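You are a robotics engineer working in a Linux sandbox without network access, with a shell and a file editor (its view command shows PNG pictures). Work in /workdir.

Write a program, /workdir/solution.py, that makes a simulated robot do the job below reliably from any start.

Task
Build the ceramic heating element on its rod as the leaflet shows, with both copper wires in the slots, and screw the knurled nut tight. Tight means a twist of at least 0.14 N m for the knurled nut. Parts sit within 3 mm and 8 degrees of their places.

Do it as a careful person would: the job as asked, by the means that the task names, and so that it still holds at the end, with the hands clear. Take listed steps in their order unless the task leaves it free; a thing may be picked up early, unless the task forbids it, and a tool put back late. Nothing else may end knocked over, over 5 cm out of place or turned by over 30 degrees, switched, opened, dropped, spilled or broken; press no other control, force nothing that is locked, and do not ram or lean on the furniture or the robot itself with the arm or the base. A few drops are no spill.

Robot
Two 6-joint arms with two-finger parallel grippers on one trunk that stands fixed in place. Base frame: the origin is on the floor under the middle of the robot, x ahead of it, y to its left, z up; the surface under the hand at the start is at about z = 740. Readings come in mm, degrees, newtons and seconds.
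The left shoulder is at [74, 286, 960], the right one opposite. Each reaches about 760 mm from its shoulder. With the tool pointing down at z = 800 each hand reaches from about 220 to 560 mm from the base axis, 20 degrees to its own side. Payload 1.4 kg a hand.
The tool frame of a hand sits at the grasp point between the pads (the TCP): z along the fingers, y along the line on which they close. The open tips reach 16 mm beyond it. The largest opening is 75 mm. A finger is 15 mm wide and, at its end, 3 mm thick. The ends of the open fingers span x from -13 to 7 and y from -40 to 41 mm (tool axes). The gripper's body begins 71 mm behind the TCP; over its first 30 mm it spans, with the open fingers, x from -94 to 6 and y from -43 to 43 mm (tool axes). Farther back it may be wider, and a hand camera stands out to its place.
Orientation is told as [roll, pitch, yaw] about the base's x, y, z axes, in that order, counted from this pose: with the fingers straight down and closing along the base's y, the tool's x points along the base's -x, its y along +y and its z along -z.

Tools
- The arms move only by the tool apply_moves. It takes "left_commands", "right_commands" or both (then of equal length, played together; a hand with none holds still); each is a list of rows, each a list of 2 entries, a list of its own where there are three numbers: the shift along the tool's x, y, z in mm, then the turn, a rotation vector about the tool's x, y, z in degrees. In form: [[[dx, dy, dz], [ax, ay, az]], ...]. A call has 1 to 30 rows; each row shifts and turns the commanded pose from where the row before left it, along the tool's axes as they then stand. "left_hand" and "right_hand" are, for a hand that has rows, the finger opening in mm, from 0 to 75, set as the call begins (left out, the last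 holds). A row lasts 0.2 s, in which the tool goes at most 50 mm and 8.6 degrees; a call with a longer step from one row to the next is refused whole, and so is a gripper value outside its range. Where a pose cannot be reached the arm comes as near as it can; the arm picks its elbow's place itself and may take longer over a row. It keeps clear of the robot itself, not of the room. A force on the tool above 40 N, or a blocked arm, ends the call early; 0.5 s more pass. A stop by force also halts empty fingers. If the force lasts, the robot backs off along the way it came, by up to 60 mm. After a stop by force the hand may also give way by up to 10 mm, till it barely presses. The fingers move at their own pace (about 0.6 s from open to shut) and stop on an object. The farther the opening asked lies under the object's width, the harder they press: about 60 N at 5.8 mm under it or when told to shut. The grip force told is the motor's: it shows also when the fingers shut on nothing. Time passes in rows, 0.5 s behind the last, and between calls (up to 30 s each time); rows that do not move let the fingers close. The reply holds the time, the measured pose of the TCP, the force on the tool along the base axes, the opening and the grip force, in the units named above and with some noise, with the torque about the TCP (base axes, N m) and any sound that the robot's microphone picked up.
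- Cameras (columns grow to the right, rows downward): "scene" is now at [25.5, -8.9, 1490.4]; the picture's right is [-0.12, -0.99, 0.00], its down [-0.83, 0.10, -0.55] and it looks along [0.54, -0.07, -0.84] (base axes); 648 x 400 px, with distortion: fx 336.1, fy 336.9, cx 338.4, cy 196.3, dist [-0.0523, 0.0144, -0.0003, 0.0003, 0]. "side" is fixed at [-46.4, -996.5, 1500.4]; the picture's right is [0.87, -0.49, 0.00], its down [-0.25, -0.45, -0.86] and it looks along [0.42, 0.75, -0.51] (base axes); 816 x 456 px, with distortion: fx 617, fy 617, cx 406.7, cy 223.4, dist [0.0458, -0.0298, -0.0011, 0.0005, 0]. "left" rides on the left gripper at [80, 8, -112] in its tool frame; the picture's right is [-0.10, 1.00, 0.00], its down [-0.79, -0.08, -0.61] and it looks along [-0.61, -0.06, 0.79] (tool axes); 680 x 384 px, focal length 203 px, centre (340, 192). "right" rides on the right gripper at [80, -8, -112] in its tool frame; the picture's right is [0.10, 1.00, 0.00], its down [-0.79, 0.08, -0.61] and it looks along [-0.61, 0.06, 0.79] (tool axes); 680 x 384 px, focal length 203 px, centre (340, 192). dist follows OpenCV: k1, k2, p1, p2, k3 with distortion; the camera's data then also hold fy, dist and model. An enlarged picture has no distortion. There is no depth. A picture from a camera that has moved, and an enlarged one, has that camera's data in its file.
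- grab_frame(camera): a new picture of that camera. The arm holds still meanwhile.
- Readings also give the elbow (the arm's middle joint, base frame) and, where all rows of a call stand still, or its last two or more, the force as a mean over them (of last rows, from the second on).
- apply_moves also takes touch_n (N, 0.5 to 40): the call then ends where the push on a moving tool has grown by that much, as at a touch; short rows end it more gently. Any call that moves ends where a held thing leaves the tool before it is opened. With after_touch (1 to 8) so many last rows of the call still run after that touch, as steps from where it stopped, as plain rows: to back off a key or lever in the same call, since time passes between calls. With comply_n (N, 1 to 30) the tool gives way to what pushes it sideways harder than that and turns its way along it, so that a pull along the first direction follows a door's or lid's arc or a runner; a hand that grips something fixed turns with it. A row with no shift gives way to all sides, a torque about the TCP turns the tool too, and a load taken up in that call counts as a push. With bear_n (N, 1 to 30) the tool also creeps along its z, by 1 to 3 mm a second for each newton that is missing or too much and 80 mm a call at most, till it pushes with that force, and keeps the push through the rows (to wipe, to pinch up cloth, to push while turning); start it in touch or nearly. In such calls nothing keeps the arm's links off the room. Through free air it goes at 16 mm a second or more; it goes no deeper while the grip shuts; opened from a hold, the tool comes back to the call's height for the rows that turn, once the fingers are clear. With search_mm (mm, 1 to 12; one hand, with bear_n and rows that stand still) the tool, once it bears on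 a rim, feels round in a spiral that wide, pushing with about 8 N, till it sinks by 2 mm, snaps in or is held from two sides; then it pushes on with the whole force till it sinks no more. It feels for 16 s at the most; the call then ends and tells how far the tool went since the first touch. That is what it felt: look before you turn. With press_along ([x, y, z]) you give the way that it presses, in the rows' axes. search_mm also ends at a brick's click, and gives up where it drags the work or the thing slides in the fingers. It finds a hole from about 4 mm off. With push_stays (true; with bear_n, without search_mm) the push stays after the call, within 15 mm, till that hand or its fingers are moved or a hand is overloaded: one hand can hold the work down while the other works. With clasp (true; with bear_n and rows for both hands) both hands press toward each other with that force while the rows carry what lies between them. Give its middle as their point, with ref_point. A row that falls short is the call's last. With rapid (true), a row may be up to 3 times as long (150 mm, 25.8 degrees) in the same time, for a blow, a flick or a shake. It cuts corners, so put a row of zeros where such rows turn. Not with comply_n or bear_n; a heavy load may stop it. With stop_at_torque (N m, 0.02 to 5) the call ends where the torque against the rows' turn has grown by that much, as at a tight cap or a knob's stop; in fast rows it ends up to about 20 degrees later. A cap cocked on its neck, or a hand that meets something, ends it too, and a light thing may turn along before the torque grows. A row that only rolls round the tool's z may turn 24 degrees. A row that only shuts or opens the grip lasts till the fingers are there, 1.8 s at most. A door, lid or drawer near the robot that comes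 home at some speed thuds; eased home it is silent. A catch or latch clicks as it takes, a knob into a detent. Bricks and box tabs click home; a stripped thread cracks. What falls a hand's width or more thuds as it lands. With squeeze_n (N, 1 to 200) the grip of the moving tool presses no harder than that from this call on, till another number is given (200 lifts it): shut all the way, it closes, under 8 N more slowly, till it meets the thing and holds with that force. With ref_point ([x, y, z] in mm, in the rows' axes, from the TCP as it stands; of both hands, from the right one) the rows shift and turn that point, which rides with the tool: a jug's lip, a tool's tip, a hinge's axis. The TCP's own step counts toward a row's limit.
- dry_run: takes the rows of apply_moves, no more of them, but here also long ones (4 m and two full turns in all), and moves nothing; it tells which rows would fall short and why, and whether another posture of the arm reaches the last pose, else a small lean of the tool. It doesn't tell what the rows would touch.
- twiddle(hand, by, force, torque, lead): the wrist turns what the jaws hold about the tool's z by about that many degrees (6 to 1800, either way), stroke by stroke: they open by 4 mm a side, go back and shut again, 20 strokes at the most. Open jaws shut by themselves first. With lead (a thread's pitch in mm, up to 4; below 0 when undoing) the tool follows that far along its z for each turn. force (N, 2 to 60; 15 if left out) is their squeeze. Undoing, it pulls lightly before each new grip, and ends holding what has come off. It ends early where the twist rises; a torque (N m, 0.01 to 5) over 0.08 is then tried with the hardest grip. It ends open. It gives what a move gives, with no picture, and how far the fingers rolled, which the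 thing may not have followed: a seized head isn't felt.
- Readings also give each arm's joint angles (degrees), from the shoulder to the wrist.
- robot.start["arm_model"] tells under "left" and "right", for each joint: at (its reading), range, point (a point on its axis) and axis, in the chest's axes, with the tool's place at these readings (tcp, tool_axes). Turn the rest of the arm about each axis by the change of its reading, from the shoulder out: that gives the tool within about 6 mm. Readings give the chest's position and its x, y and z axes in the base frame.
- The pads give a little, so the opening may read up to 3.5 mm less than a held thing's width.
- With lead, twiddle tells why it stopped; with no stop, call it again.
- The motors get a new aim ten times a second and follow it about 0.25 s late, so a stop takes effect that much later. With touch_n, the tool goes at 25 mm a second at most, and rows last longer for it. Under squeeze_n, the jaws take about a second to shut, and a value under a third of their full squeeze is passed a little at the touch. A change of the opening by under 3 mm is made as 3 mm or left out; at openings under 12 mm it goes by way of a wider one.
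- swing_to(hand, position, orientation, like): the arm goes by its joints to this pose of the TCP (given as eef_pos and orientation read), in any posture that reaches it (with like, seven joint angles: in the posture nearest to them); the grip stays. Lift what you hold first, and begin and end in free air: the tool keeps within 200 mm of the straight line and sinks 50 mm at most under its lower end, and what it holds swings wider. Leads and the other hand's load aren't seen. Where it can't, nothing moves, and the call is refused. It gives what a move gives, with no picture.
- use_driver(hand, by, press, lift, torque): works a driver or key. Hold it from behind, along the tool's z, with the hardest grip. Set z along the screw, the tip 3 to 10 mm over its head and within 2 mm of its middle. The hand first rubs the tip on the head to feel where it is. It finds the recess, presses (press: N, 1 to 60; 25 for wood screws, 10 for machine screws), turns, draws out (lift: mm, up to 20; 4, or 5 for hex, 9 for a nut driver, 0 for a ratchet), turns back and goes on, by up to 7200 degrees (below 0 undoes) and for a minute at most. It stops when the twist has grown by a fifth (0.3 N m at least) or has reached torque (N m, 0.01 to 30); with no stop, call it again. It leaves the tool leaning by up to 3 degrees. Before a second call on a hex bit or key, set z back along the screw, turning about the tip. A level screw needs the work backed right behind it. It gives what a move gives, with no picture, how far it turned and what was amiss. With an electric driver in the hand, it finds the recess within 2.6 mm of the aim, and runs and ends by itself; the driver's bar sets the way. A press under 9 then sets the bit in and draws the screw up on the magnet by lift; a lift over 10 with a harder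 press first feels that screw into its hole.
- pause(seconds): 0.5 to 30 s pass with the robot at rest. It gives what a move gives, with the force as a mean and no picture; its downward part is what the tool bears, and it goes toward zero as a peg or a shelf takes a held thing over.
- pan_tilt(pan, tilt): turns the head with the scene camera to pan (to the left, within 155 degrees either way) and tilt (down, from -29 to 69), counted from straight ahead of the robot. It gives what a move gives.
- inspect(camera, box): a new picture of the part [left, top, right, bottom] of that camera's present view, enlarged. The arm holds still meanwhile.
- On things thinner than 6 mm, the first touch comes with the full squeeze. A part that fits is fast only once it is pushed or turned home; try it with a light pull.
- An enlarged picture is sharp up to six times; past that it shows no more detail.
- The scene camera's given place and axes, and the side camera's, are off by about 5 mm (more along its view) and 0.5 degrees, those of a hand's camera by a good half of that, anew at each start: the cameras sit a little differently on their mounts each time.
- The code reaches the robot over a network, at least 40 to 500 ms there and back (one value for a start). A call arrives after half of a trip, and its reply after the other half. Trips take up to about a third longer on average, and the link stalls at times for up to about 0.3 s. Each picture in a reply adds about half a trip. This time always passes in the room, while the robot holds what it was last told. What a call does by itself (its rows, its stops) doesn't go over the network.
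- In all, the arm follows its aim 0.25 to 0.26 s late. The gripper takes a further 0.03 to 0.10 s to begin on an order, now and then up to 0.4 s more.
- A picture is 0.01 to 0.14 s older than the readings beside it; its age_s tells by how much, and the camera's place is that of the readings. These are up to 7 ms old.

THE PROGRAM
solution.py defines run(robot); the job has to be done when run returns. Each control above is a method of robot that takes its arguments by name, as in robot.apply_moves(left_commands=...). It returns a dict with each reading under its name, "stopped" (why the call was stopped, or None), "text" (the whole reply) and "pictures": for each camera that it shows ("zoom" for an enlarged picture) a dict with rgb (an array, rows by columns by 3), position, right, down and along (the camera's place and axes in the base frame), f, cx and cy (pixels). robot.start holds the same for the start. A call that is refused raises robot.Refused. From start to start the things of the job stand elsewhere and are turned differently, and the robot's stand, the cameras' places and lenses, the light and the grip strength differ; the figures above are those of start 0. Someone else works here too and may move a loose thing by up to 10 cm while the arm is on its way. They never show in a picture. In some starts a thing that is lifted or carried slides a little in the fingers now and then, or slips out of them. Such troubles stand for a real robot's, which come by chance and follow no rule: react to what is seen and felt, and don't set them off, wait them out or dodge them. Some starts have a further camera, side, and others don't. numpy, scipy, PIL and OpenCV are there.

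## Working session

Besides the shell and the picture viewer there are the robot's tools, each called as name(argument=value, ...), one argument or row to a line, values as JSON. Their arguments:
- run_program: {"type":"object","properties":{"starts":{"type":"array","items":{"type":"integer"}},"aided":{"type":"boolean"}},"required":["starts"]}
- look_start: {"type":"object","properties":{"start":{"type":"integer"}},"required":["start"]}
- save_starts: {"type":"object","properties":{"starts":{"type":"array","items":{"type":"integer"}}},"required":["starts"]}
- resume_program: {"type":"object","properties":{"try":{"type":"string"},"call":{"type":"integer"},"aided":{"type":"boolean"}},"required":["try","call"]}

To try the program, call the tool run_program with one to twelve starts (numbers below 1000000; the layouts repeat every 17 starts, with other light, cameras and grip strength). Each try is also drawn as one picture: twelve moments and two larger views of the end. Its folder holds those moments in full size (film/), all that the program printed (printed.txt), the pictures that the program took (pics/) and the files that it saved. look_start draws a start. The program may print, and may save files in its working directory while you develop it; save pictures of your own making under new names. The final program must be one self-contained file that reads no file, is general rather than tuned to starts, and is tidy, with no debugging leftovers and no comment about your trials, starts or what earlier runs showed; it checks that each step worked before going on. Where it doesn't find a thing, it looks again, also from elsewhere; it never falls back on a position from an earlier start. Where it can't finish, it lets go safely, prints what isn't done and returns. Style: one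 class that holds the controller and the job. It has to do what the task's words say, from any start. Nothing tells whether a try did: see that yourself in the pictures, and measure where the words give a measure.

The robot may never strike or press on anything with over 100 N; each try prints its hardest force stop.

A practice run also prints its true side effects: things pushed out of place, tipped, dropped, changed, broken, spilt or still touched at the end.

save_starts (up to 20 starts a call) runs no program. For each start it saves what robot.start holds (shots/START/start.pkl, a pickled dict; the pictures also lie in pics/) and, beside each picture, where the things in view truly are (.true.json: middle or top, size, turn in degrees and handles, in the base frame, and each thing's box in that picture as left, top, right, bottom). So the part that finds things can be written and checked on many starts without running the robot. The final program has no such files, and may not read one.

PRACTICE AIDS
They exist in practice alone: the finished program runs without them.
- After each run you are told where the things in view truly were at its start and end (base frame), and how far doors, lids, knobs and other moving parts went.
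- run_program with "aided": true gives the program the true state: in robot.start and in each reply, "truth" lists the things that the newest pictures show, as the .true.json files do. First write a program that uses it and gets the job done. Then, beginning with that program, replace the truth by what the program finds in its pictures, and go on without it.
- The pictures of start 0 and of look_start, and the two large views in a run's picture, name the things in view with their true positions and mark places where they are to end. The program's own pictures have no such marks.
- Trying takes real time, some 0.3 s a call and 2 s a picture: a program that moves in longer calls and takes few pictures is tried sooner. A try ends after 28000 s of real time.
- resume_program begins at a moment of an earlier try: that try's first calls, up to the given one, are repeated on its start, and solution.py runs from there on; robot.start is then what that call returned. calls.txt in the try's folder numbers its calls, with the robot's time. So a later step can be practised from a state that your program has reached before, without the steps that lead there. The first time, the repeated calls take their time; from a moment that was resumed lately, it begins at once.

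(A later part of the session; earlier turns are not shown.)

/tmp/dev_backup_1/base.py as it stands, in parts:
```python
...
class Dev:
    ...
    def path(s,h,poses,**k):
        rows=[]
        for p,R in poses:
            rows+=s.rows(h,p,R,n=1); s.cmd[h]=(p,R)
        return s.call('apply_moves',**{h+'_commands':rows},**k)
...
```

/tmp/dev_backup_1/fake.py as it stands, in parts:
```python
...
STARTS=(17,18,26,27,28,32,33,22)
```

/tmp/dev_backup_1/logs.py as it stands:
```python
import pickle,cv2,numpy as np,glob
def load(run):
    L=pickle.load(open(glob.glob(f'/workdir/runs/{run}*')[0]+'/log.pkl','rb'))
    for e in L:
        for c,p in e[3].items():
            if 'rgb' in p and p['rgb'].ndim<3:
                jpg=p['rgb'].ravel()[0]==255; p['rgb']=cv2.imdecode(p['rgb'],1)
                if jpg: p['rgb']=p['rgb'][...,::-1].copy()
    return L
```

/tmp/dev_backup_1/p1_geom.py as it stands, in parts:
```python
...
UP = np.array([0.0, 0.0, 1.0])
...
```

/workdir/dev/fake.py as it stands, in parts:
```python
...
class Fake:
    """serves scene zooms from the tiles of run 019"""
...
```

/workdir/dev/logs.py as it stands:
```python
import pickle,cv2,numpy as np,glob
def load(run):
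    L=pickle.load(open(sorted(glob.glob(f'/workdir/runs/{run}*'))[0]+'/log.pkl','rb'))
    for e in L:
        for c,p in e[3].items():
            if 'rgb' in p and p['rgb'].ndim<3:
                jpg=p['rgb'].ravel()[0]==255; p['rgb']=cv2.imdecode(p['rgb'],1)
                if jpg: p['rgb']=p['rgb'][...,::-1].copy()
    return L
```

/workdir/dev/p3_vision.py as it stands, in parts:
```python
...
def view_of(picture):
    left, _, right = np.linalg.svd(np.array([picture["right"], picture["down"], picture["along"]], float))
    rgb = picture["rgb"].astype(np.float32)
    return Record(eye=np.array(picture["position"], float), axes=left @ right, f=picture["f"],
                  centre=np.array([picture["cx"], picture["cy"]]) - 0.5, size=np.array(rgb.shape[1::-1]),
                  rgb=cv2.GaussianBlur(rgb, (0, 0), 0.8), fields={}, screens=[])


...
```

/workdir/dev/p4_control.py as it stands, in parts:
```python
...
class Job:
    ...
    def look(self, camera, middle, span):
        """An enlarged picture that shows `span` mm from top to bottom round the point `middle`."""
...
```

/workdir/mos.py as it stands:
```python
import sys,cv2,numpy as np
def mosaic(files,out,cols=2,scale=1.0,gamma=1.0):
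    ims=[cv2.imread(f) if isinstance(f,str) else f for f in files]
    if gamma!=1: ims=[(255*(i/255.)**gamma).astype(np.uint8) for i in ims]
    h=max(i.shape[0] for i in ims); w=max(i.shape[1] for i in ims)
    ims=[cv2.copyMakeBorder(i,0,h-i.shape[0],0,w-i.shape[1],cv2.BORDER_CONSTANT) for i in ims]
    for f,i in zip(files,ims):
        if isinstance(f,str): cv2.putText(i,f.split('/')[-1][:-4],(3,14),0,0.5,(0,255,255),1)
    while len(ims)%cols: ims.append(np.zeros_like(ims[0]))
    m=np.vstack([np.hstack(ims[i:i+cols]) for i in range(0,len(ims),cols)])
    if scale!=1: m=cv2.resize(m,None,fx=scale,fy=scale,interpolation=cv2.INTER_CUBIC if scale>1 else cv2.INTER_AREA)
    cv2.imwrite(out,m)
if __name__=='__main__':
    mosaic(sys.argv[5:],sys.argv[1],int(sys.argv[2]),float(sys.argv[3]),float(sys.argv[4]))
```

```bash
cd /workdir; cat dev/p6_stack.py
```

```text
    # ------------------------------------------------------------ choosing a grasp

    def hover(self, head, kind, gap):
        """Pose of a part whose underside is `gap` mm above the rod's tip."""
        return head @ frame(UP * (gap + kind.height / 2))

    def threading_options(self, hand, kind, grips):
        """For each pose of the part in the tool: its best turn on the rod, and the cost of that."""
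        holds = np.linalg.inv(np.reshape(grips, (-1, 4, 4)))
        facing = self.outward(hand, self.head[:3, 3]) + 30 * (kind is NUT)
        yaws = np.degrees(np.arctan2(holds[:, 1, 2], holds[:, 0, 2])) + heading(self.head[:3, 0])
        turns = 180 * np.round((facing - yaws) / 180) if kind.slots else wrapped(facing - yaws)
        holds = np.array([spin(degrees) for degrees in turns]) @ holds
        room = np.min([solve(self.arms[hand], self.hover(self.head, kind, gap) @ holds)[1]
                       for gap in (30, -bare_rod(self.stacked))], 0)
        lean = np.degrees(np.arccos(np.clip(-holds[:, 2, 2], -1, 1)))
        roll = np.degrees(np.arcsin(np.clip(np.abs(holds[:, 2, 1]), 0, 1)))
        cost = np.maximum(0, 25 - room) / 8 + np.abs(lean - 46) / 8 + roll / 8
        if kind.slots:
            slant = np.abs(wrapped(yaws - heading(self.head[:3, 1]), 180))
            cost += np.interp(slant, [0, 20, 32, 45, 52, 58], [0.8, 0, 0, 1.5, 4, 9], right=np.inf)
        fits = (room > 1) & (lean > 27) & (lean < 65) & (roll < 20) & (holds[:, 2, 0] < 0)
        return turns, np.where(fits, cost, np.inf)

    def free_spot(self, hand, ignore):
        """A place on the board that has room round it and suits the hand."""
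        spots = place(self.head, [(x, y, -HEAD_HEIGHT) for x in range(-220, 221, 20) for y in range(-80, 81, 20)])
        shoulder = self.arms[hand].points[0] * [1, 1, 0]
        lanes = spots[:, None] + unit(shoulder - spots * [1, 1, 0])[:, None] * np.array([[0], [60], [120]])
        room = np.min([length(lanes[..., :2] - top[:2]) - radius for top, radius in self.columns(ignore)], 0)
        room = (room + [0, 15, 15]).min(1)
        return spots[np.argmax(np.minimum(room, 75) - 0.15 * length(spots[:, :2] - shoulder[:2] - [430, 0]))]

    def resting_options(self, hand, kind, grips, ignore=None):
        """For each pose of the part in the tool: the best tool pose to set it down from, and its cost.

        Best is upright, or so near it that it rocks upright, with the slots across the arm's way;
        else on its side, with its top toward the arm.
        """
        spot, rock = self.free_spot(hand, ignore), 12 if kind is NUT else 28
        outward = self.outward(hand, spot)
        owners, poses, costs = [], [], []
        for number, grip in enumerate(grips):
            upright = np.degrees(np.arctan2(-grip[0, 2], -grip[2, 2]))
            for tilt, yaw in product((0, 90, 180, 270), outward + np.arange(-90, 91, 15)):
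                lean = wrapped(upright + tilt)
                askew = 0 if tilt % 180 else np.clip(np.clip(lean, -25, 50) - lean, -rock, rock)
                if not -52 < lean + askew < 60:
                    continue
                axes = tool_axes(yaw, lean + askew)
                part = frame(axes=axes) @ grip
                if tilt % 180:
                    astray = abs(wrapped(heading(-part[:3, 2]) - outward, 180 if kind.flips else 360))
                    costs.append(10 + np.interp(astray, [30, 90, 180], [0, 6, 30]))
                else:
                    astray = kind.slots * abs(wrapped(heading(part[:3, 1]) - outward, 180))
                    costs.append(np.interp(astray, [25, 60, 90], [0, 2, 8]) + 40 * (tilt > 0 and not kind.flips))
                poses.append(frame(spot + UP * extent(kind, part)[1] - part[:3, 3], axes))
                owners.append(number)
        poses, owners = np.array(poses), np.array(owners)
        tips, body, _ = self.clearance(poses, 2 * kind.radius + 14, ignore)
        room = np.minimum(solve(self.arms[hand], poses)[1], solve(self.arms[hand], frame(45 * UP) @ poses)[1])
        costs = costs + np.maximum(0, 25 - room) / 8 + 50 * (room < 3)
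        costs += np.maximum(0, 12 - body) / 2 + np.maximum(0, -tips)
        best = [np.argmin(np.where(owners == number, costs, np.inf)) for number in range(len(grips))]
        return poses[best], costs[best]

    def grasps(self, hand, part):
        """Tool poses that pinch the part across its axis without touching anything else, and their costs."""
        kind, axis = part.kind, part.pose[:3, 2]
        middle = place(part.pose, kind.waist * UP)
        poses, costs = [], []
        for yaw, lean in product(self.outward(hand, middle) + np.arange(-90, 91, 6), (0, 12, 24, 34, 42, 46, 50, 55)):
            level = tool_axes(yaw, lean)
            across = np.cross(axis, level[:, 2])
            across = unit(across) * np.sign(across @ level[:, 1]) if length(across) > 0.15 else level[:, 1]
            if abs(across @ axis) < 0.05 and abs(across[2]) < 0.65:
                axes = np.c_[np.cross(across, level[:, 2]), across, level[:, 2]]
                poses += [frame(middle - axes @ point, axes) for point in GRIP_POINTS]
                costs += [2 * abs(across[2]) + shallow for shallow in (0.0, 0.5, 2.5)]
        poses, costs = np.array(poses), np.array(costs)
        tips, body, around = self.clearance(poses, 2 * kind.radius + 18, part)
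        room = np.minimum(*(solve(self.arms[hand], [above(pose, rise) for pose in poses])[1] for rise in (0, 45)))
        sight = middle + ((poses @ self.mounts[hand])[:, None, :3, 3] - middle) * np.array([[0.3], [0.5], [0.7]])
        screened = np.maximum(0, 8 - self.distances(sight + 5 * UP, part).min(1))
        costs += np.maximum(0, 25 - room) / 8 + np.maximum(0, 16 - body) / 3 + 2 * np.maximum(0, 2 - tips)
        costs += np.maximum(0, 20 - around) / 5 + screened / 3
        for failed in self.failed_grasps:
            costs += 4 * (length(poses[:, :3, 3] - failed[:3, 3]) < 30) * (poses[:, :3, 2] @ failed[:3, 2] > 0.95)
        usable = (tips > -1.5) & (body > 5) & (room > 4)
        return poses[usable], costs[usable]

    def plans(self, part):
        """Ways to take the part: `direct` ones lead on to the rod, the others to a better place to lie."""
        found = []
        grasps = {hand: self.grasps(hand, part) for hand in HANDS}
        for direct, (hand, (poses, costs)) in product((True, False), grasps.items()):
            if not len(poses) or not direct and any(plan.direct and plan.cost < REGRASP_COST for plan in found):
                continue
            for lie in [part.pose, part.pose @ FLIP][:1 + (direct and part.kind.flips)]:
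                grips = np.linalg.inv(poses) @ lie
                after = (self.threading_options(hand, part.kind, grips)[1] if direct
                         else self.resting_options(hand, part.kind, grips, part)[1] + REGRASP_COST)
                found += [Record(part=part, hand=hand, lie=lie, tool=tool, cost=cost, direct=direct)
                          for tool, cost in zip(poses, costs + after) if cost < 60]
        return found

    def choose_plan(self, kind):
        """The cheapest way to take a part of this kind that the arm can really follow."""
        plans = [plan for part in self.loose if part.kind is kind for plan in self.plans(part)]
        if not plans:
            raise RuntimeError(f"no {kind.name} that can be grasped is in sight")
        refused = []
        for plan in sorted(plans, key=lambda option: option.cost):
            if all(hand != plan.hand or length(difference(plan.tool, tool)) > 12 for hand, tool in refused):
                if self.can_reach(plan.hand, self.raised(plan.hand, plan.tool, self.head[2, 3]), plan.tool):
                    return plan
                refused.append((plan.hand, plan.tool))
        raise RuntimeError(f"the {kind.name} is out of reach")

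    # ------------------------------------------------------------ picking and setting down

    def find(self, hand, kind, expected, reach, span, doubt):
        """Find a part near its expected pose with a hand camera."""
        view = self.look(hand, expected[:3, 3], span)
        fit = locate(view, kind.model, [expected], reach, doubt)
        self.note_sight(hand, kind, expected, reach, view, fit)
        if fit.score < SEEN:
            raise RuntimeError(f"the {kind.name} is not where it was")
        return Record(pose=keep_turn(kind, fit.pose, expected), view=view)

    def note_sight(self, *a): pass

    def pick(self, plan):
        """Take a part up, and check that it came along."""
        hand, kind, hold = plan.hand, plan.part.kind, inverse(plan.lie) @ plan.tool
        self.failed_grasps.append(plan.tool)
        self.park(other(hand))
        self.travel(hand, above(plan.tool, 45), 2 * kind.radius + 20)
        self.not_found.append(plan.part)
        fit = self.find(hand, kind, plan.lie, 30, 95, (20, 5))
        self.not_found.pop()
        self.move(hand, above(fit.pose @ hold, 36), above(fit.pose @ hold, 16), pace=12)
        self.approach(hand, above(fit.pose @ hold, 7))
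        for _ in range(4):
            fit = self.find(hand, kind, fit.pose, 6, 55, (5, 2))
            error = difference(self.tool(hand), fit.pose @ hold)
            if length(error[:2]) < 2 and abs(error[2]) < 2:
                break
            self.settle(hand, fit.pose @ hold, 1.3, 1.4)
        else:
            if length(error[:3]) > 6:
                raise RuntimeError(f"the hand does not get to the {kind.name}")
        self.fingers(hand, 0, squeeze_n=40 if kind is WASHER else 22)
        self.load = Record(hand=hand, kind=kind, grip=inverse(fit.view.tool) @ fit.pose,
                           ground=fit.pose[2, 3] - plan.lie[2, 3])
        self.loose = [part for part in self.loose if part is not plan.part]
        self.move(hand, nudged(self.aim[hand], 55 * UP), pace=12)
        self.check_load()
        self.failed_grasps.pop()

    def holds_load(self):
        return self.load is not None and self.gap(self.load.hand) > 2 * self.load.kind.radius - 8

    def check_load(self):
        """Measure anew how the part sits in the fingers."""
        hand, kind = self.load.hand, self.load.kind
        if not self.holds_load():
            raise RuntimeError(f"the {kind.name} is not in the fingers")
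        view = self.look(hand, place(self.tool(hand), self.load.grip[:3, 3]), 58)
        expected = view.tool @ self.load.grip
        depth = 0.1 if kind is WASHER else 3  # the pads hide the washer's width, and with it its distance
        fit = locate(view, kind.model, [expected], 8, (5, 4, depth))
        if fit.score < SEEN + 0.1:
            pivoted = [nudged(expected, degrees=view.tool[:3, 1] * degrees) for degrees in range(-40, 41, 8)]
            wider = refine(view, kind.model, locate(view, kind.model, pivoted, 14, (8, 6, depth), 8).pose, (5, 4, depth))
            fit = wider if wider.score > fit.score + 0.05 else fit
        self.note_sight(hand, kind, expected, 8, view, fit)
        if fit.score < SEEN:
            raise RuntimeError(f"the {kind.name} does not show in the fingers")
        self.load.grip = inverse(view.tool) @ keep_turn(kind, fit.pose, expected)

    def lower(self, hand, way, step):
        """Go down by `way` mm, or until the hand no longer follows. Tells whether it got there."""
        floor = self.tool(hand)[2, 3] - way
        while self.tool(hand)[2, 3] > floor + 2:
            before = self.tool(hand)[2, 3]
            drop = np.clip(before - floor, 5, step)
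            self.move(hand, nudged(self.aim[hand], -drop * UP), pace=6)
            if before - self.tool(hand)[2, 3] < drop / 3:
                return False
        return True

    def release(self, hand, opening):
        self.fingers(hand, opening)
        self.load = None

    def set_down(self):
        """Put the held part on a free place of the board."""
        hand, kind = self.load.hand, self.load.kind
        tool = nudged(self.resting_options(hand, kind, [self.load.grip])[0][0], UP * self.load.ground)
        self.travel(hand, nudged(tool, 45 * UP))
        self.move(hand, nudged(tool, 18 * UP), pace=10)
        self.lower(hand, self.tool(hand)[2, 3] - tool[2, 3] + 7, 6)
        self.move(hand, nudged(self.aim[hand], 2 * UP))
        self.release(hand, 2 * kind.radius + 14)
        self.move(hand, nudged(self.aim[hand], 55 * UP), pace=12)

    # ------------------------------------------------------------ threading

    def rod_view(self, hand, tip, shown, margin):
        """A picture of the top `shown` mm of the rod, in which the held part counts as a screen."""
        view = self.look(hand, tip - UP * shown / 2, shown + 2 * margin)
        view.screens = [(partial(inside, self.load.kind.model[0]), view.tool @ self.load.grip)]
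        return view

    def sight_rod(self, hand, expected, reach):
        """Fit of the head's pose as the hand's camera has it."""
        model, doubt = stack_model(self.stacked), 4 if reach > 10 else 1
        view = self.rod_view(hand, expected[:3, 3], bare_rod(self.stacked) + 20 if self.stacked else 110, reach + 3)
        rolls = (-4, -2, 0, 2, 4) if reach > 10 else (0,)
        guesses = [nudged(expected, degrees=view.axes[2] * roll) for roll in rolls]
        fit = locate(view, model, guesses, reach, (8, doubt, 12), 6)
        guesses = [nudged(fit.pose, degrees=UP * yaw) for yaw in (doubt + 1) * np.linspace(-1.5, 1.5, 5)]
        fit = max((locate(view, model, [guess], 2.5 * doubt, (6, 3), 1) for guess in guesses), key=score_of)
        fit = refine(view, model, fit.pose, (10, 6), (3, 2, 2, 2))
        self.note_rod(view, model, fit)
        return fit

    def sight_tip(self, hand, head):
        """The head's pose, made exact at the rod's tip from a close picture."""
        bare = bare_rod(self.stacked)
        view, model = self.rod_view(hand, head[:3, 3], min(bare, 40), 8), head_model(min(bare, 50))
        fit = locate(view, model, [head], 3, (3, 0.1, 0.1))
        self.note_rod(view, model, fit)
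        return fit.pose if fit.score > 0.3 else head

    def note_rod(self, *a): pass

    def over_rod(self, head, gap):
        """The tool pose that holds the part's underside `gap` mm above the rod's tip."""
        turns, costs = self.threading_options(self.load.hand, self.load.kind, self.load.grip)
        if np.isinf(costs[0]):
            raise RuntimeError(f"the {self.load.kind.name} sits badly in the fingers")
        return self.hover(head, self.load.kind, gap) @ spin(turns[0]) @ inverse(self.load.grip)

    def underside(self, head):
        """Middle of the held part's underside, from the rod's tip."""
        pose = inverse(head) @ self.tool(self.load.hand) @ self.load.grip
        return place(pose, -UP * self.load.kind.height / 2)

    def thread(self):
        """Bring the held part's hole over the rod's tip and on to it. Gives the head's pose as seen."""
        hand = self.load.hand
        head = self.head_seen_by[hand]
        self.travel(hand, self.over_rod(head, 32))
        for lift in (0, 12, 24):
            if lift:
                self.move(hand, self.over_rod(head, 32 + lift), pace=8)
            self.check_load()
            fit = self.sight_rod(hand, head, 24 + lift / 2)
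            if fit.score > SEEN:
                break
        else:
            raise RuntimeError("the rod does not show")
        head = fit.pose
        for beyond in (-0.4, -1, 1, -2.5, 2.5, -4, 4):
            self.move(hand, self.over_rod(head, 19), pace=6)
            self.settle(hand, self.over_rod(head, 11), 1.8, 2.5)
            self.check_load()
            fit = self.sight_rod(hand, head, 5)
            head = self.sight_tip(hand, fit.pose if fit.score > SEEN else head)
            ahead = unit(self.tool(hand)[:3, 2] * [1, 1, 0])
            self.settle(hand, nudged(self.over_rod(head, 6), ahead * beyond), 0.6, 2.5)
            if self.enter(head):
                self.head_seen_by[hand] = frame(head[:3, 3], self.head[:3, :3])
                return head
            self.move(hand, nudged(self.aim[hand], 20 * UP), pace=6)
        raise RuntimeError(f"the {self.load.kind.name} does not go on the rod")

    def enter(self, head):
        """Dip the held part on to the rod. False if it meets the tip instead."""
        hand, kind, before = self.load.hand, self.load.kind, self.load.grip
        for attempt in range(3):
            self.dip(hand, *((4, 0) if attempt else (self.underside(head)[2] + 7,)))
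            if kind is NUT and attempt == 1:
                self.twist_load(-60)
            self.check_load()
            shift = difference(self.load.grip, before)
            if length(shift[:3]) > 3 or angle(self.load.grip[:3, 2], before[:3, 2]) > 7:
                return False
            if self.underside(head)[2] < -3.5 and (attempt or kind is not NUT):
                return length(self.underside(head)[:2]) < 6 + 4 * (kind is NUT)
        return False

    def twist_load(self, degrees):
        """Turn the held part about its own axis."""
        hand, part = self.load.hand, self.aim[self.load.hand] @ self.load.grip
        self.lead(hand, [pose @ inverse(self.load.grip) for pose in route([part, part @ spin(degrees)], 30)])

    def slide_home(self, head):
        """Lower the threaded part over the wires to just above its seat."""
        hand, kind = self.load.hand, self.load.kind
        if kind.slots:
            self.lower(hand, self.underside(head)[2] + WIRE_DROP - 6, 30)
            self.lower(hand, self.underside(head)[2] + WIRE_DROP + 10, 10)
            for degrees in (7, -14, 21, -28, 0):
                if self.underside(head)[2] < -WIRE_DROP - 4:
                    break
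                if not degrees:
                    raise RuntimeError(f"the {kind.name}'s slots do not meet the wires")
                self.twist_load(degrees)
        tool = inverse(head) @ self.tool(hand)
        fingertip = place(tool, [7, 0, 16])[2]
        to_seat = min(self.underside(head)[2], fingertip) + bare_rod(self.stacked) - 3
        to_palm = fingertip + 87 / -tool[2, 2] - 12
        self.lower(hand, min(to_seat, to_palm), 30)

    def withdraw(self, hand):
        """Draw the open fingers back from the rod."""
        back = -unit(self.tool(hand)[:3, 2] * [1, 1, 0])
        self.move(hand, nudged(self.aim[hand], 45 * back + 20 * UP), pace=15)

    def mount(self, kind):
        """Put a part of this kind on the rod, or else where it can be grasped better."""
        if not any(part.kind is kind for part in self.loose):
            self.survey(kind)
        plan = self.choose_plan(kind)
        self.pick(plan)
        if not plan.direct:
            self.set_down()
            return
        head = self.thread()
        if kind is not NUT:
            self.slide_home(head)
        self.release(plan.hand, 2 * kind.radius + 25)
        self.withdraw(plan.hand)
```

```bash
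cd /workdir; cat dev/p7_nut.py dev/p9_run.py dev/spy.py dev/full.py; cat dev/fake.py dev/t26.py dev/t11.py
```

```text
    # ------------------------------------------------------------ screwing the nut down

    def sight_nut(self, hand):
        """How far the open hand is from its place round the nut, and the gap that is left under the nut."""
        fit = self.find(hand, NUT, self.tool(hand) @ inverse(NUT_HOLD), 12, 70, (5, 3))
        seated = (NUT.height + DISC.height) / 2 + WASHER.height
        disc = locate(fit.view, COVERED_DISC, [fit.pose @ frame(-UP * (seated + 3))], 6, (5, 2))
        error = difference(fit.view.tool @ inverse(NUT_HOLD), fit.pose) * [1, 1, 1, 1, 1, 0]
        return Record(pose=fit.pose, error=error, gap=place(inverse(disc.pose), fit.pose[:3, 3])[2] - seated)

    def arc_to(self, hand, end):
        """Tool poses that swing the hand round the nut to `end`, a commanded pose of the nut."""
        return [pose @ NUT_HOLD for pose in route([self.aim[hand] @ inverse(NUT_HOLD), end], 30)]

    def twist(self, hand):
        return self.readings[hand + "_moment"][2]

    def feel_twist(self, hand, end, friction):
        """Turn the nut in small steps until it resists enough. Gives the twist that was reached."""
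        self.fingers(hand, 0, squeeze_n=50)
        start, most = self.aim[hand] @ inverse(NUT_HOLD), 0.0
        way = difference(end, start)
        for share in np.linspace(0, 1, 25)[1:]:
            self.lead(hand, [nudged(start, way[:3] * share, way[3:] * share) @ NUT_HOLD] * 2)
            most = max(most, self.twist(hand) - friction)
            if most > TIGHT_TWIST:
                break
        return most

    def tighten(self, attempt):
        """Screw the nut down stroke by stroke, letting go in between, until it is seated and tight."""
        tip = self.head[:3, 3]
        hand = sorted(HANDS, key=lambda side: length(tip - self.arms[side].points[0]))[attempt % 2]
        nut = frame(self.head_seen_by[hand][:3, 3] - 3 * UP) @ spin(self.outward(hand, tip) + NUT_STROKE / 2)
        self.park(other(hand))
        self.travel(hand, nudged(nut @ NUT_HOLD, 45 * UP), 46)
        nut = self.find(hand, NUT, nut, 24, 85, (20, 5)).pose
        self.move(hand, nudged(nut @ NUT_HOLD, 35 * UP), nudged(nut @ NUT_HOLD, 12 * UP), pace=10)
        self.settle(hand, nut @ NUT_HOLD, 2, 2)
        start = self.aim[hand] @ inverse(NUT_HOLD)
        end = start @ spin(-NUT_STROKE)
        self.lead(hand, self.arc_to(hand, end))
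        frictions, gaps, stopped, twist = [self.twist(hand)], [], None, 0.0
        for _ in range(60):
            seen = self.sight_nut(hand)
            gaps.append(seen.gap)
            if twist > TIGHT_TWIST and seen.gap < 2.2:
                self.tight = True
                self.withdraw(hand)
                return
            stalled = len(gaps) > 6 and gaps[-7] - gaps[-1] < 0.5
            if len(gaps) > 14 and gaps[-15] - gaps[-1] < 0.5:
                break
            if not stopped and twist < TIGHT_TWIST:
                end = nudged(end, -0.7 * seen.error[:3], -0.5 * seen.error[3:])
            start = self.return_to(hand, start)
            if stopped or stalled or seen.gap < 1.2:
                stopped, twist = None, self.feel_twist(hand, end, np.median(frictions))
            else:
                self.fingers(hand, 0, squeeze_n=20)
                stopped, twist = self.follow(hand, self.arc_to(hand, end), stop_at_torque=0.2), 0.0
                frictions.append(self.twist(hand))
            self.fingers(hand, 46)
        raise RuntimeError("the nut does not get tight")

    def return_to(self, hand, start):
        """Swing the open hand back round the nut and centre it there. Gives a better `start` for the next time."""
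        self.lead(hand, self.arc_to(hand, start))
        seen = self.sight_nut(hand)
        if length(seen.error[:2]) > 3.5 or abs(seen.error[2]) > 2.5:
            self.settle(hand, seen.pose @ NUT_HOLD, 2, 1.8)
        return nudged(start, -0.7 * seen.error[:3], -0.5 * seen.error[3:])

    # ------------------------------------------------------------ the job

    def let_go(self):
        """Get the hands up out of the work, and put down what they hold."""
        tip = self.head[:3, 3]
        self.call("pause", seconds=1)
        if not self.holds_load():
            self.load = None
        for hand in HANDS:
            if self.load is None or self.load.hand != hand:
                self.fingers(hand, max(self.gap(hand), 50))
            here = self.tool(hand)[:3, 3]
            height = tip[2] + 35 if length(here[:2] - tip[:2]) < 50 else TABLE_HEIGHT + 80
            if here[2] < height:
                self.follow(hand, route([self.aim[hand], nudged(self.aim[hand], UP * (height - here[2]))], 10))
        if self.load is not None:
            self.set_down()

    def step(self, attempt):
        """Try the next step of the leaflet, and see whether it worked."""
        stage = self.stacked
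        try:
            if stage < len(ORDER):
                self.mount(ORDER[stage])
            else:
                self.tighten(attempt)
        except (RuntimeError, self.robot.Refused) as setback:
            print("Setback:", setback)
            self.let_go()
        self.stacked = min(stage, len(ORDER) - 1)
        if self.is_on_rod(ORDER[self.stacked]):
            self.stacked += 1
        else:
            self.loose, self.tight = [], False

    def work(self):
        self.find_head()
        attempts = [0] * (len(ORDER) + 1)
        while not self.tight and attempts[self.stacked] < ATTEMPTS:
            attempts[self.stacked] += 1
            try:
                self.step(attempts[self.stacked] - 1)
            except (RuntimeError, self.robot.Refused) as setback:
                print("Setback:", setback)

    def report(self):
        if self.tight:
            print("The element is built and its nut is tight.")
        else:
            undone = [f"put on the {kind.name}" for kind in ORDER[self.stacked:]] + ["tighten the nut"]
            print("Not done: " + ", ".join(undone) + ".")


def run(robot):
    job = Job(robot)
    try:
        job.work()
    except RuntimeError as problem:
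        print("Stopped:", problem)
    job.report()


# ================================================================ development harness
import pickle, builtins, time, traceback
np.set_printoptions(precision=2, suppress=True, linewidth=220)
_out = open('out.txt', 'w')
def print(*a, **k): builtins.print(*a, **k, file=_out); _out.flush()
LOG = []; TRUTH = {}; CUR = Record(t=0)
class Spy:
    def __init__(s, robot):
        s._r = robot; s.start = robot.start; s.Refused = robot.Refused; s.note('start', {}, robot.start)
    def note(s, name, k, r):
        LOG.append((name, k, {a: b for a, b in r.items() if a != 'pictures'},
                    {c: {a: (b if a != 'rgb' else cv2.imencode('.jpg', b[..., ::-1], [1, 96, cv2.IMWRITE_JPEG_SAMPLING_FACTOR, cv2.IMWRITE_JPEG_SAMPLING_FACTOR_444])[1]) for a, b in p.items()} for c, p in r.get('pictures', {}).items()}))
        CUR.t = r.get('t', CUR.t)
        if r.get('stopped'): print('  !! stopped', len(LOG) - 1, name, r['stopped'])
        txt = r.get('text', '')
        for line in txt.split('\n'):
            if 'sound' in line.lower() or 'hear' in line.lower(): print('  !! sound', len(LOG) - 1, line)
        for n in {t['name'] for t in r.get('truth', [])}: TRUTH[n] = [t for t in r['truth'] if t['name'] == n]
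    def __getattr__(s, name):
        def f(**k):
            r = getattr(s._r, name)(**k); s.note(name, k, r); return r
        return f
def truth(name, near=None):
    L = TRUTH.get(name, [])
    if near is not None and L: L = [min(L, key=lambda t: length(np.array(t['centre']) - near))]
    return [(*map(int, t['centre']), int(t['yaw']), t['tilt']) for t in L]
def overlay(view, *mp):
    im = (255 * (view.rgb[..., ::-1] / view.rgb.max()) ** .7).astype(np.uint8).copy()
    for m, pose in mp:
        for q in outline(view, m, pose)[1]: cv2.circle(im, tuple(np.round(q * 16).astype(int)), 10, (0, 255, 0), -1, cv2.LINE_AA, 4)
    return im[::-1, ::-1].copy() if view.axes[1, 2] > 0 else im
def pic(name, view, *mp): cv2.imwrite(f'v{len(LOG) - 1:04d}_{name}.jpg', overlay(view, *mp))
def say(*a): print(f'[{len(LOG) - 1} {CUR.t:.0f}s]', *a)
def save(): pickle.dump(LOG, open('log.pkl', 'wb'))
class Dev(Job):
    def show(s,h,tag=''):
        r=s.readings; say(tag,h[0],s.tool(h)[:3,3],'err',difference(s.tool(h),s.aim[h]),'F',r[h+'_force'],'M',r[h+'_moment'],'gap',r[h+'_finger_gap'],r[h+'_finger_force'])
    def look(s,*a):
        s.view=super().look(*a); return s.view
    def note_sight(s,hand,kind,expected,reach,view,f):
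        pic(kind.name[-4:].strip(),view,(kind.model,f.pose))
        say('sight',hand[0],kind.name[-6:],reach,'sc %.2f ag %.2f'%(f.score,sweep(view,kind.model,f.pose,0,1).score),difference(keep_turn(kind,f.pose,expected),expected).round(1),'grip',place(inverse(view.tool),f.pose[:3,3]).round(1),'gap',s.gap(hand),truth(kind.name,f.pose[:3,3]))
    def note_rod(s,view,model,fit):
        pic('rod',view,(model,fit.pose)); say('  rod fit',round(fit.score,2),difference(fit.pose,s.head).round(1))
    def note_fit(s,view,part,spot):
        if part.score>.4: pic('fit'+part.kind.name[-3:],view,(part.kind.model,part.pose)); say('  found',part.kind.name,round(part.score,2),part.pose[:3,3].round(),'tilt',round(angle(part.pose[:3,2],UP)),truth(part.kind.name,part.pose[:3,3]))
    def note_seat(s,view,fit,seat,offset):
        pic('seat',view,(fit.kind.model,fit.pose)); say('SEAT',fit.kind.name,round(fit.score,2),'off',round(offset,1),difference(fit.pose,seat).round(1),truth(fit.kind.name,seat[:3,3]),truth('element head'))
    def survey(s,k):
        super().survey(k); say('SURVEY',[(p.kind.name[-4:],*p.pose[:3,3].round().astype(int).tolist()) for p in s.loose])
    def sight_tip(s,hand,*a):
        h=super().sight_tip(hand,*a)
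        P=s.view.tool@s.load.grip; T=truth(s.load.kind.name,P[:3,3]); TH=truth('element head')
        rel=s.head[:3,:3]@place(inverse(h),P[:3,3]); z=heading(s.tool(hand)[:3,2])
        say('  tip moved',difference(h,a[0])[:3].round(1),*(('az',round(z),'err(fwd,left,up)',(turn([0,0,-z])@(rel-(np.array(T[0][:3])-TH[0][:3]-[0,0,81]))).round(1),TH[0]) if T and TH else ()))
        return h
    def enter(s,head):
        ok=super().enter(head); say('ENTER',s.load.kind.name,ok,s.underside(head).round(1)); return ok
    def lower(s,hand,*a):
        ok=super().lower(hand,*a); say('  lower',np.round(a,1),ok,s.tool(hand)[:3,3].round(1),'lag',round(s.tool(hand)[2,3]-s.aim[hand][2,3],1),s.readings[hand+'_force']); return ok
    def twist_load(s,d):
        say('  twist load',d); super().twist_load(d)
    def set_down(s):
        say('SET DOWN'); super().set_down()
    def settle(s,hand,*a):
        n=len(LOG); ok=super().settle(hand,*a); say('  settle',len(LOG)-n,ok,difference(s.tool(hand),a[0]).round(1)); return ok
    def choose_plan(s,kind):
        t=time.time(); p=super().choose_plan(kind); T=p.tool
        say('PLAN',kind.name,p.lie[:3,3].round(),p.hand,'direct' if p.direct else 'REGRASP','yaw',round(heading(T[:3,2])),'lean',round(angle(T[:3,2],-UP)),'cost',round(p.cost,1),(inverse(T)@p.lie)[:3,3].round(),round(time.time()-t,1)); return p
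    def sight_nut(s,hand):
        n=super().sight_nut(hand); say('  nut',n.error.round(1),'gap',round(n.gap,2),'Mz',s.twist(hand)); return n
    def feel_twist(s,hand,end,fr):
        n=len(LOG); t=super().feel_twist(hand,end,fr); say('TWIST',round(t,2),'friction',fr,[e[2][hand+'_moment'][2] for e in LOG[n:]]); return t
    def step(s,attempt):
        s.snap(); say('STEP',s.stacked,attempt); super().step(attempt)
    def snap(s):
        d={k:v for k,v in s.__dict__.items() if k not in('robot','view')}
        d['readings']={k:v for k,v in d['readings'].items() if k!='pictures'}
        d['lenses']={k:Record(**{a:b for a,b in v.__dict__.items() if a!='rgb'}) for k,v in d['lenses'].items()}
        pickle.dump(d,open(f'state_{len(LOG)-1:04d}.pkl','wb'))
    def fingerpic(s,h,tag,span=55):
        T=s.tool(h); v=s.look(h,place(T,[3,0,10]),span); im=(255*(v.rgb[...,::-1]/v.rgb.max())**.6).astype(np.uint8).copy()
        cv2.imwrite(f'v{len(LOG)-1:04d}_{tag}.jpg',im[::-1,::-1]); return v
def restored(robot,blob):
    import base64,zlib
    s=Dev.__new__(Dev); s.__dict__.update(pickle.loads(zlib.decompress(base64.b64decode(blob)))); s.robot=Spy(robot)
    K={k.name:k for k in ORDER}
    for p in s.loose+s.not_found+[s.load]*bool(s.load): p.kind=K[p.kind.name]
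    return s
def finish(s,f):
    try: f()
    except Exception: print(traceback.format_exc())
    s.report(); say('END'); save()
def run(robot):
    s=Dev(Spy(robot)); finish(s,s.work)
from lib import *
class Fake:
    """serves scene zooms from the tiles of run 019"""
    def __init__(s,n):
        L=load(f'019_start{n}' if n in OLD else f'022_start{n}'); s.start=dict(L[0][2],pictures=L[0][3]); s.n=0
        s.g=[e for e in L if e[0]=='grab_frame'][0]; s.p=p=s.g[3]['scene']; s.truth=s.g[2]['truth']
        s.F=F=p['f']*6; W,H=648*6,400*6; s.c=np.array([p['cx'],p['cy']])*6
        K=np.array([[p['f'],0,p['cx']-.5],[0,p['fy'],p['cy']-.5],[0,0,1]]); K2=np.array([[F,0,s.c[0]-.5],[0,F,s.c[1]-.5],[0,0,1]])
        im=cv2.remap(p['rgb'],*cv2.initUndistortRectifyMap(K,p['dist'],None,K2,(W,H),cv2.CV_32FC1),cv2.INTER_LINEAR).astype(np.float32); base=im.copy()
        for e in L:
            if e[0]!='inspect': continue
            q=e[3]['zoom']; k=F/q['f']; M=np.array([[k,0,s.c[0]-.5-k*(q['cx']-.5)],[0,k,s.c[1]-.5-k*(q['cy']-.5)]])
            w=cv2.warpAffine(q['rgb'],M,(W,H),flags=cv2.INTER_CUBIC); m=cv2.warpAffine(np.ones(q['rgb'].shape[:2],np.float32),M,(W,H))>.999
            im[m]=w[m]*(base[m].mean()/w[m].mean())
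        s.im=np.clip(im,0,255).astype(np.uint8)
    def grab_frame(s,camera): return dict(s.g[2],pictures={'scene':s.p})
    def pan_tilt(s,**k): return dict(s.g[2],pictures={})
    def inspect(s,camera,box):
        s.n+=1; b=np.round(np.array(box)*6).astype(int); k=648/(b[2]-b[0])
        im=cv2.resize(s.im[b[1]:b[3],b[0]:b[2]],None,fx=k,fy=k,interpolation=cv2.INTER_AREA)
        return dict(pictures={'zoom':dict(s.p,rgb=im,f=s.F*k,cx=(s.c[0]-b[0])*k,cy=(s.c[1]-b[1])*k)})
OLD=(17,18,26,27,28,32,33,22); STARTS=OLD+(0,16,36,37,38,40,41,42,46,47)
import sys,time; sys.path.insert(0,'dev')
from fake import *
class T(Job):
    def park(s,h): pass
    def travel(s,*a): raise RuntimeError('missing')
    def note_fit(s,view,part,spot):
        if V: print('    ',part.kind.name,spot,round(part.score,2),round(stain(view,part.kind,part.pose),2),round(angle(part.pose[:3,2],UP)))
        s.pics.append(part)
V=len(sys.argv)>1
for n in map(int,sys.argv[1:]) if V else STARTS:
    f=Fake(n); s=T(f); s.pics=[]; t=time.time()
    try: s.survey(SPACER)
    except RuntimeError as e: print(e)
    y0=[t for t in f.truth if t['name']=='end disc'][0]['centre'][1]+210
    print(n,'head',s.head[:3,3]-[520,y0,914],round(heading(s.head[:3,0]),1),'pics',f.n,'fits',len(s.pics),round(time.time()-t,1),'s')
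    for t in sorted(f.truth,key=lambda t:t['name']):
        K=[k for k in KINDS if k.name==t['name']]
        if not K: continue
        P=[p for p in s.loose if p.kind is K[0] and length(p.pose[:3,3]-t['centre'])<30]
        if not P: print('   MISSING',t['name'],t['centre'],t['tilt']); continue
        p=P[0]; print('  ',t['name'][-6:],(p.pose[:3,3]-t['centre']).round(),round(p.score,2),'tilt',round(angle(p.pose[:3,2],UP)),t['tilt'],'yaw',round(wrapped(heading(p.pose[:3,0])-t['yaw'],180)) if K[0].slots else '',end=';')
    print('false',[(p.kind.name[-4:],round(float(p.score),2)) for p in s.pics if p.score>.38 and min(length(p.pose[:3,3]-t['centre']) for t in f.truth if t['name']==p.kind.name)>25])
import sys,time; sys.path.insert(0,'dev')
from lib import *
import json
AX={}
for n in (17,26,27,28,32,33):
    pass
class T(Job):
    def can_reach(s,*a): return True
from fake import Fake
LAY={17:0,26:9,27:10,28:11,32:15,33:16}
for n in range(17):
    st=pickle.load(open(f'shots/{n}/start.pkl','rb')); K={k.name:k for k in KINDS}
    src=[k for k,v in LAY.items() if v==n]
    if src:
        s=T(Fake(src[0])); s.park=lambda h:0; s.find_head(); s.survey(SPACER)
    else:
        s=T(Record(start=st)); tr={}
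        for c in ('scene','left','right','side'):
            try: J=json.load(open(f'shots/{n}/pics/000_{c}.true.json'))
            except Exception: continue
            for t in (J if isinstance(J,list) else J.get('things',[])): tr[(t['name'],tuple(t['centre']))]=t
        y0=[t['centre'][1]+{'end disc':210,'thick washer':110,'element head':0}[t['name']] for t in tr.values() if t['name'] in('end disc','thick washer','element head')][0]
        s.head=frame([520,y0,914],turn([0,0,-90])); s.loose=[Record(kind=K[t['name']],pose=frame(t['centre'],turn([0,0,t['yaw']]))) for t in tr.values() if t['name'] in K]
        s.posts=[p.pose[:3,3] for p in s.loose if p.kind in(DISC,WASHER)] if 0 else [np.array([550,y0-210,767.]),np.array([460,y0-110,763.])]
    print(n,end=': '); t0=time.time()
    for k in ORDER:
        try:
            p=s.choose_plan(k); print(k.name[-4:],p.hand[0],'' if p.direct else 'REGRASP',round(heading(p.tool[:3,2])),round(angle(p.tool[:3,2],-UP)),'c%.1f'%p.cost,end=' | ')
            s.loose=[q for q in s.loose if q is not p.part]
        except RuntimeError as e: print('**',e,len([q for q in s.loose if q.kind is k]),end=' | ')
        s.stacked+=1
    print(round(time.time()-t0))
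```

```bash
cd /workdir; cat dev/lib.py; cat > dev/t41.py <<'E'
import sys,time; sys.path.insert(0,'dev')
from fake import *
import pickle
class T(Job):
    def park(s,h): pass
out={}
for n in STARTS:
    f=Fake(n); s=T(f)
    s.lenses['scene']=view_of(f.p)
    v=s.look("scene", MAP.mean((0, 1)) + UP * TABLE_HEIGHT, 800)
    y0=[t for t in f.truth if t['name']=='end disc'][0]['centre'][1]+210
    out[n]=(v,y0)
pickle.dump(out,open('/tmp/boards.pkl','wb'))
E
python3 dev/t41.py; ls shots | wc -l; ls shots | tr '\n' ' '
```

```text
import sys; sys.path.insert(0,'/workdir/dev'); sys.path.insert(0,'/workdir')
from logs import *; from mos import mosaic
import glob as _g
exec(compile(''.join(open(_f).read() for _f in sorted(_g.glob('/workdir/dev/p[0-9]_*.py'))),'/workdir/solution.py','exec'))
np.set_printoptions(precision=2,suppress=True,linewidth=220)
def overlay(view, *mp):
    im = (255 * (view.rgb[..., ::-1] / view.rgb.max()) ** .7).astype(np.uint8).copy()
    for m, pose in mp:
        for q in outline(view, m, pose)[1]: cv2.circle(im, tuple(np.round(q * 16).astype(int)), 10, (0, 255, 0), -1, cv2.LINE_AA, 4)
    return im[::-1, ::-1].copy() if view.axes[1, 2] > 0 else im
def tool_at(L,i,h):
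    r=[e[2] for e in L[:i+1] if h+'_eef_pos' in e[2]][-1]
    return frame(r[h+'_eef_pos'],Rotation.from_euler('xyz',r[h+'_orientation'],degrees=True).as_matrix()@np.diag([-1,1,-1.]))
def true_at(L,i,name):
    for e in L[i::-1]:
        T=[t for t in e[2].get('truth',[]) if t['name']==name]
        if T: return T
def replay(L):
    """commanded poses after each call"""
    s=L[0][2]; chest=frame(s['chest position'],np.array(s['chest axes']).T)
    arms={h:arm_of(s['arm_model'][h],chest) for h in ('left','right')}
    aim={h:tool_at(L,0,h) for h in arms}; out=[]
    for i,e in enumerate(L):
        rows={}
        for h in arms:
            if h+'_commands' in e[1]:
                rows[h]=[]
                for d,w in e[1][h+'_commands']: aim[h]=aim[h]@frame(d,turn(w)); rows[h].append(aim[h])
                if e[2]['stopped']: aim[h]=tool_at(L,i,h)
        out.append(rows)
    return arms,out
17
0 1 10 11 12 13 14 15 16 2 3 4 5 6 7 8 9 
```

save_starts(
  starts=[100,101,102,103,104,105,106,107,108,109,110,111,112,113,114,115,116,117,118,119],
)

```text
shots/100: start.pkl, pics/000_scene.true.json, pics/000_right.true.json, pics/000_left.true.json, pics/000_side.true.json
shots/101: start.pkl, pics/000_scene.true.json, pics/000_right.true.json, pics/000_left.true.json, pics/000_side.true.json
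shots/102: start.pkl, pics/000_scene.true.json, pics/000_right.true.json, pics/000_left.true.json, pics/000_side.true.json
shots/103: start.pkl, pics/000_scene.true.json, pics/000_right.true.json, pics/000_left.true.json, pics/000_side.true.json
shots/104: start.pkl, pics/000_scene.true.json, pics/000_right.true.json, pics/000_left.true.json, pics/000_side.true.json
shots/105: start.pkl, pics/000_scene.true.json, pics/000_right.true.json, pics/000_left.true.json, pics/000_side.true.json
shots/106: start.pkl, pics/000_scene.true.json, pics/000_right.true.json, pics/000_left.true.json, pics/000_side.true.json
shots/107: start.pkl, pics/000_scene.true.json, pics/000_right.true.json, pics/000_left.true.json, pics/000_side.true.json
shots/108: start.pkl, pics/000_scene.true.json, pics/000_right.true.json, pics/000_left.true.json, pics/000_side.true.json
shots/109: start.pkl, pics/000_scene.true.json, pics/000_right.true.json, pics/000_left.true.json, pics/000_side.true.json
shots/110: start.pkl, pics/000_scene.true.json, pics/000_right.true.json, pics/000_left.true.json, pics/000_side.true.json
shots/111: start.pkl, pics/000_scene.true.json, pics/000_right.true.json, pics/000_left.true.json, pics/000_side.true.json
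shots/112: start.pkl, pics/000_scene.true.json, pics/000_right.true.json, pics/000_left.true.json, pics/000_side.true.json
shots/113: start.pkl, pics/000_scene.true.json, pics/000_right.true.json, pics/000_left.true.json, pics/000_side.true.json
shots/114: start.pkl, pics/000_scene.true.json, pics/000_right.true.json, pics/000_left.true.json, pics/000_side.true.json
shots/115: start.pkl, pics/000_scene.true.json, pics/000_right.true.json, pics/000_left.true.json, pics/000_side.true.json
shots/116: start.pkl, pics/000_scene.true.json, pics/000_right.true.json, pics/000_left.true.json, pics/000_side.true.json
shots/117: start.pkl, pics/000_scene.true.json, pics/000_right.true.json, pics/000_left.true.json, pics/000_side.true.json
shots/118: start.pkl, pics/000_scene.true.json, pics/000_right.true.json, pics/000_left.true.json, pics/000_side.true.json
shots/119: start.pkl, pics/000_scene.true.json, pics/000_right.true.json, pics/000_left.true.json, pics/000_side.true.json
```

save_starts(
  starts=[120,121,122,123,124,125,126,127,128,129,130,131,132,133,134,135,136,137,138,139],
)

```text
shots/120: start.pkl, pics/000_scene.true.json, pics/000_right.true.json, pics/000_left.true.json, pics/000_side.true.json
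shots/121: start.pkl, pics/000_scene.true.json, pics/000_right.true.json, pics/000_left.true.json, pics/000_side.true.json
shots/122: start.pkl, pics/000_scene.true.json, pics/000_right.true.json, pics/000_left.true.json, pics/000_side.true.json
shots/123: start.pkl, pics/000_scene.true.json, pics/000_right.true.json, pics/000_left.true.json, pics/000_side.true.json
shots/124: start.pkl, pics/000_scene.true.json, pics/000_right.true.json, pics/000_left.true.json, pics/000_side.true.json
shots/125: start.pkl, pics/000_scene.true.json, pics/000_right.true.json, pics/000_left.true.json, pics/000_side.true.json
shots/126: start.pkl, pics/000_scene.true.json, pics/000_right.true.json, pics/000_left.true.json, pics/000_side.true.json
shots/127: start.pkl, pics/000_scene.true.json, pics/000_right.true.json, pics/000_left.true.json, pics/000_side.true.json
shots/128: start.pkl, pics/000_scene.true.json, pics/000_right.true.json, pics/000_left.true.json, pics/000_side.true.json
shots/129: start.pkl, pics/000_scene.true.json, pics/000_right.true.json, pics/000_left.true.json, pics/000_side.true.json
shots/130: start.pkl, pics/000_scene.true.json, pics/000_right.true.json, pics/000_left.true.json, pics/000_side.true.json
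shots/131: start.pkl, pics/000_scene.true.json, pics/000_right.true.json, pics/000_left.true.json, pics/000_side.true.json
shots/132: start.pkl, pics/000_scene.true.json, pics/000_right.true.json, pics/000_left.true.json, pics/000_side.true.json
shots/133: start.pkl, pics/000_scene.true.json, pics/000_right.true.json, pics/000_left.true.json, pics/000_side.true.json
shots/134: start.pkl, pics/000_scene.true.json, pics/000_right.true.json, pics/000_left.true.json, pics/000_side.true.json
shots/135: start.pkl, pics/000_scene.true.json, pics/000_right.true.json, pics/000_left.true.json, pics/000_side.true.json
shots/136: start.pkl, pics/000_scene.true.json, pics/000_right.true.json, pics/000_left.true.json, pics/000_side.true.json
shots/137: start.pkl, pics/000_scene.true.json, pics/000_right.true.json, pics/000_left.true.json, pics/000_side.true.json
shots/138: start.pkl, pics/000_scene.true.json, pics/000_right.true.json, pics/000_left.true.json, pics/000_side.true.json
shots/139: start.pkl, pics/000_scene.true.json, pics/000_right.true.json, pics/000_left.true.json, pics/000_side.true.json
```

```bash
cd /workdir; python3 mos.py /tmp/m.png 8 0.37 1.0 $(for n in $(seq 100 139); do echo shots/$n/pics/000_scene.png; done)
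```

```text
(no output)
```

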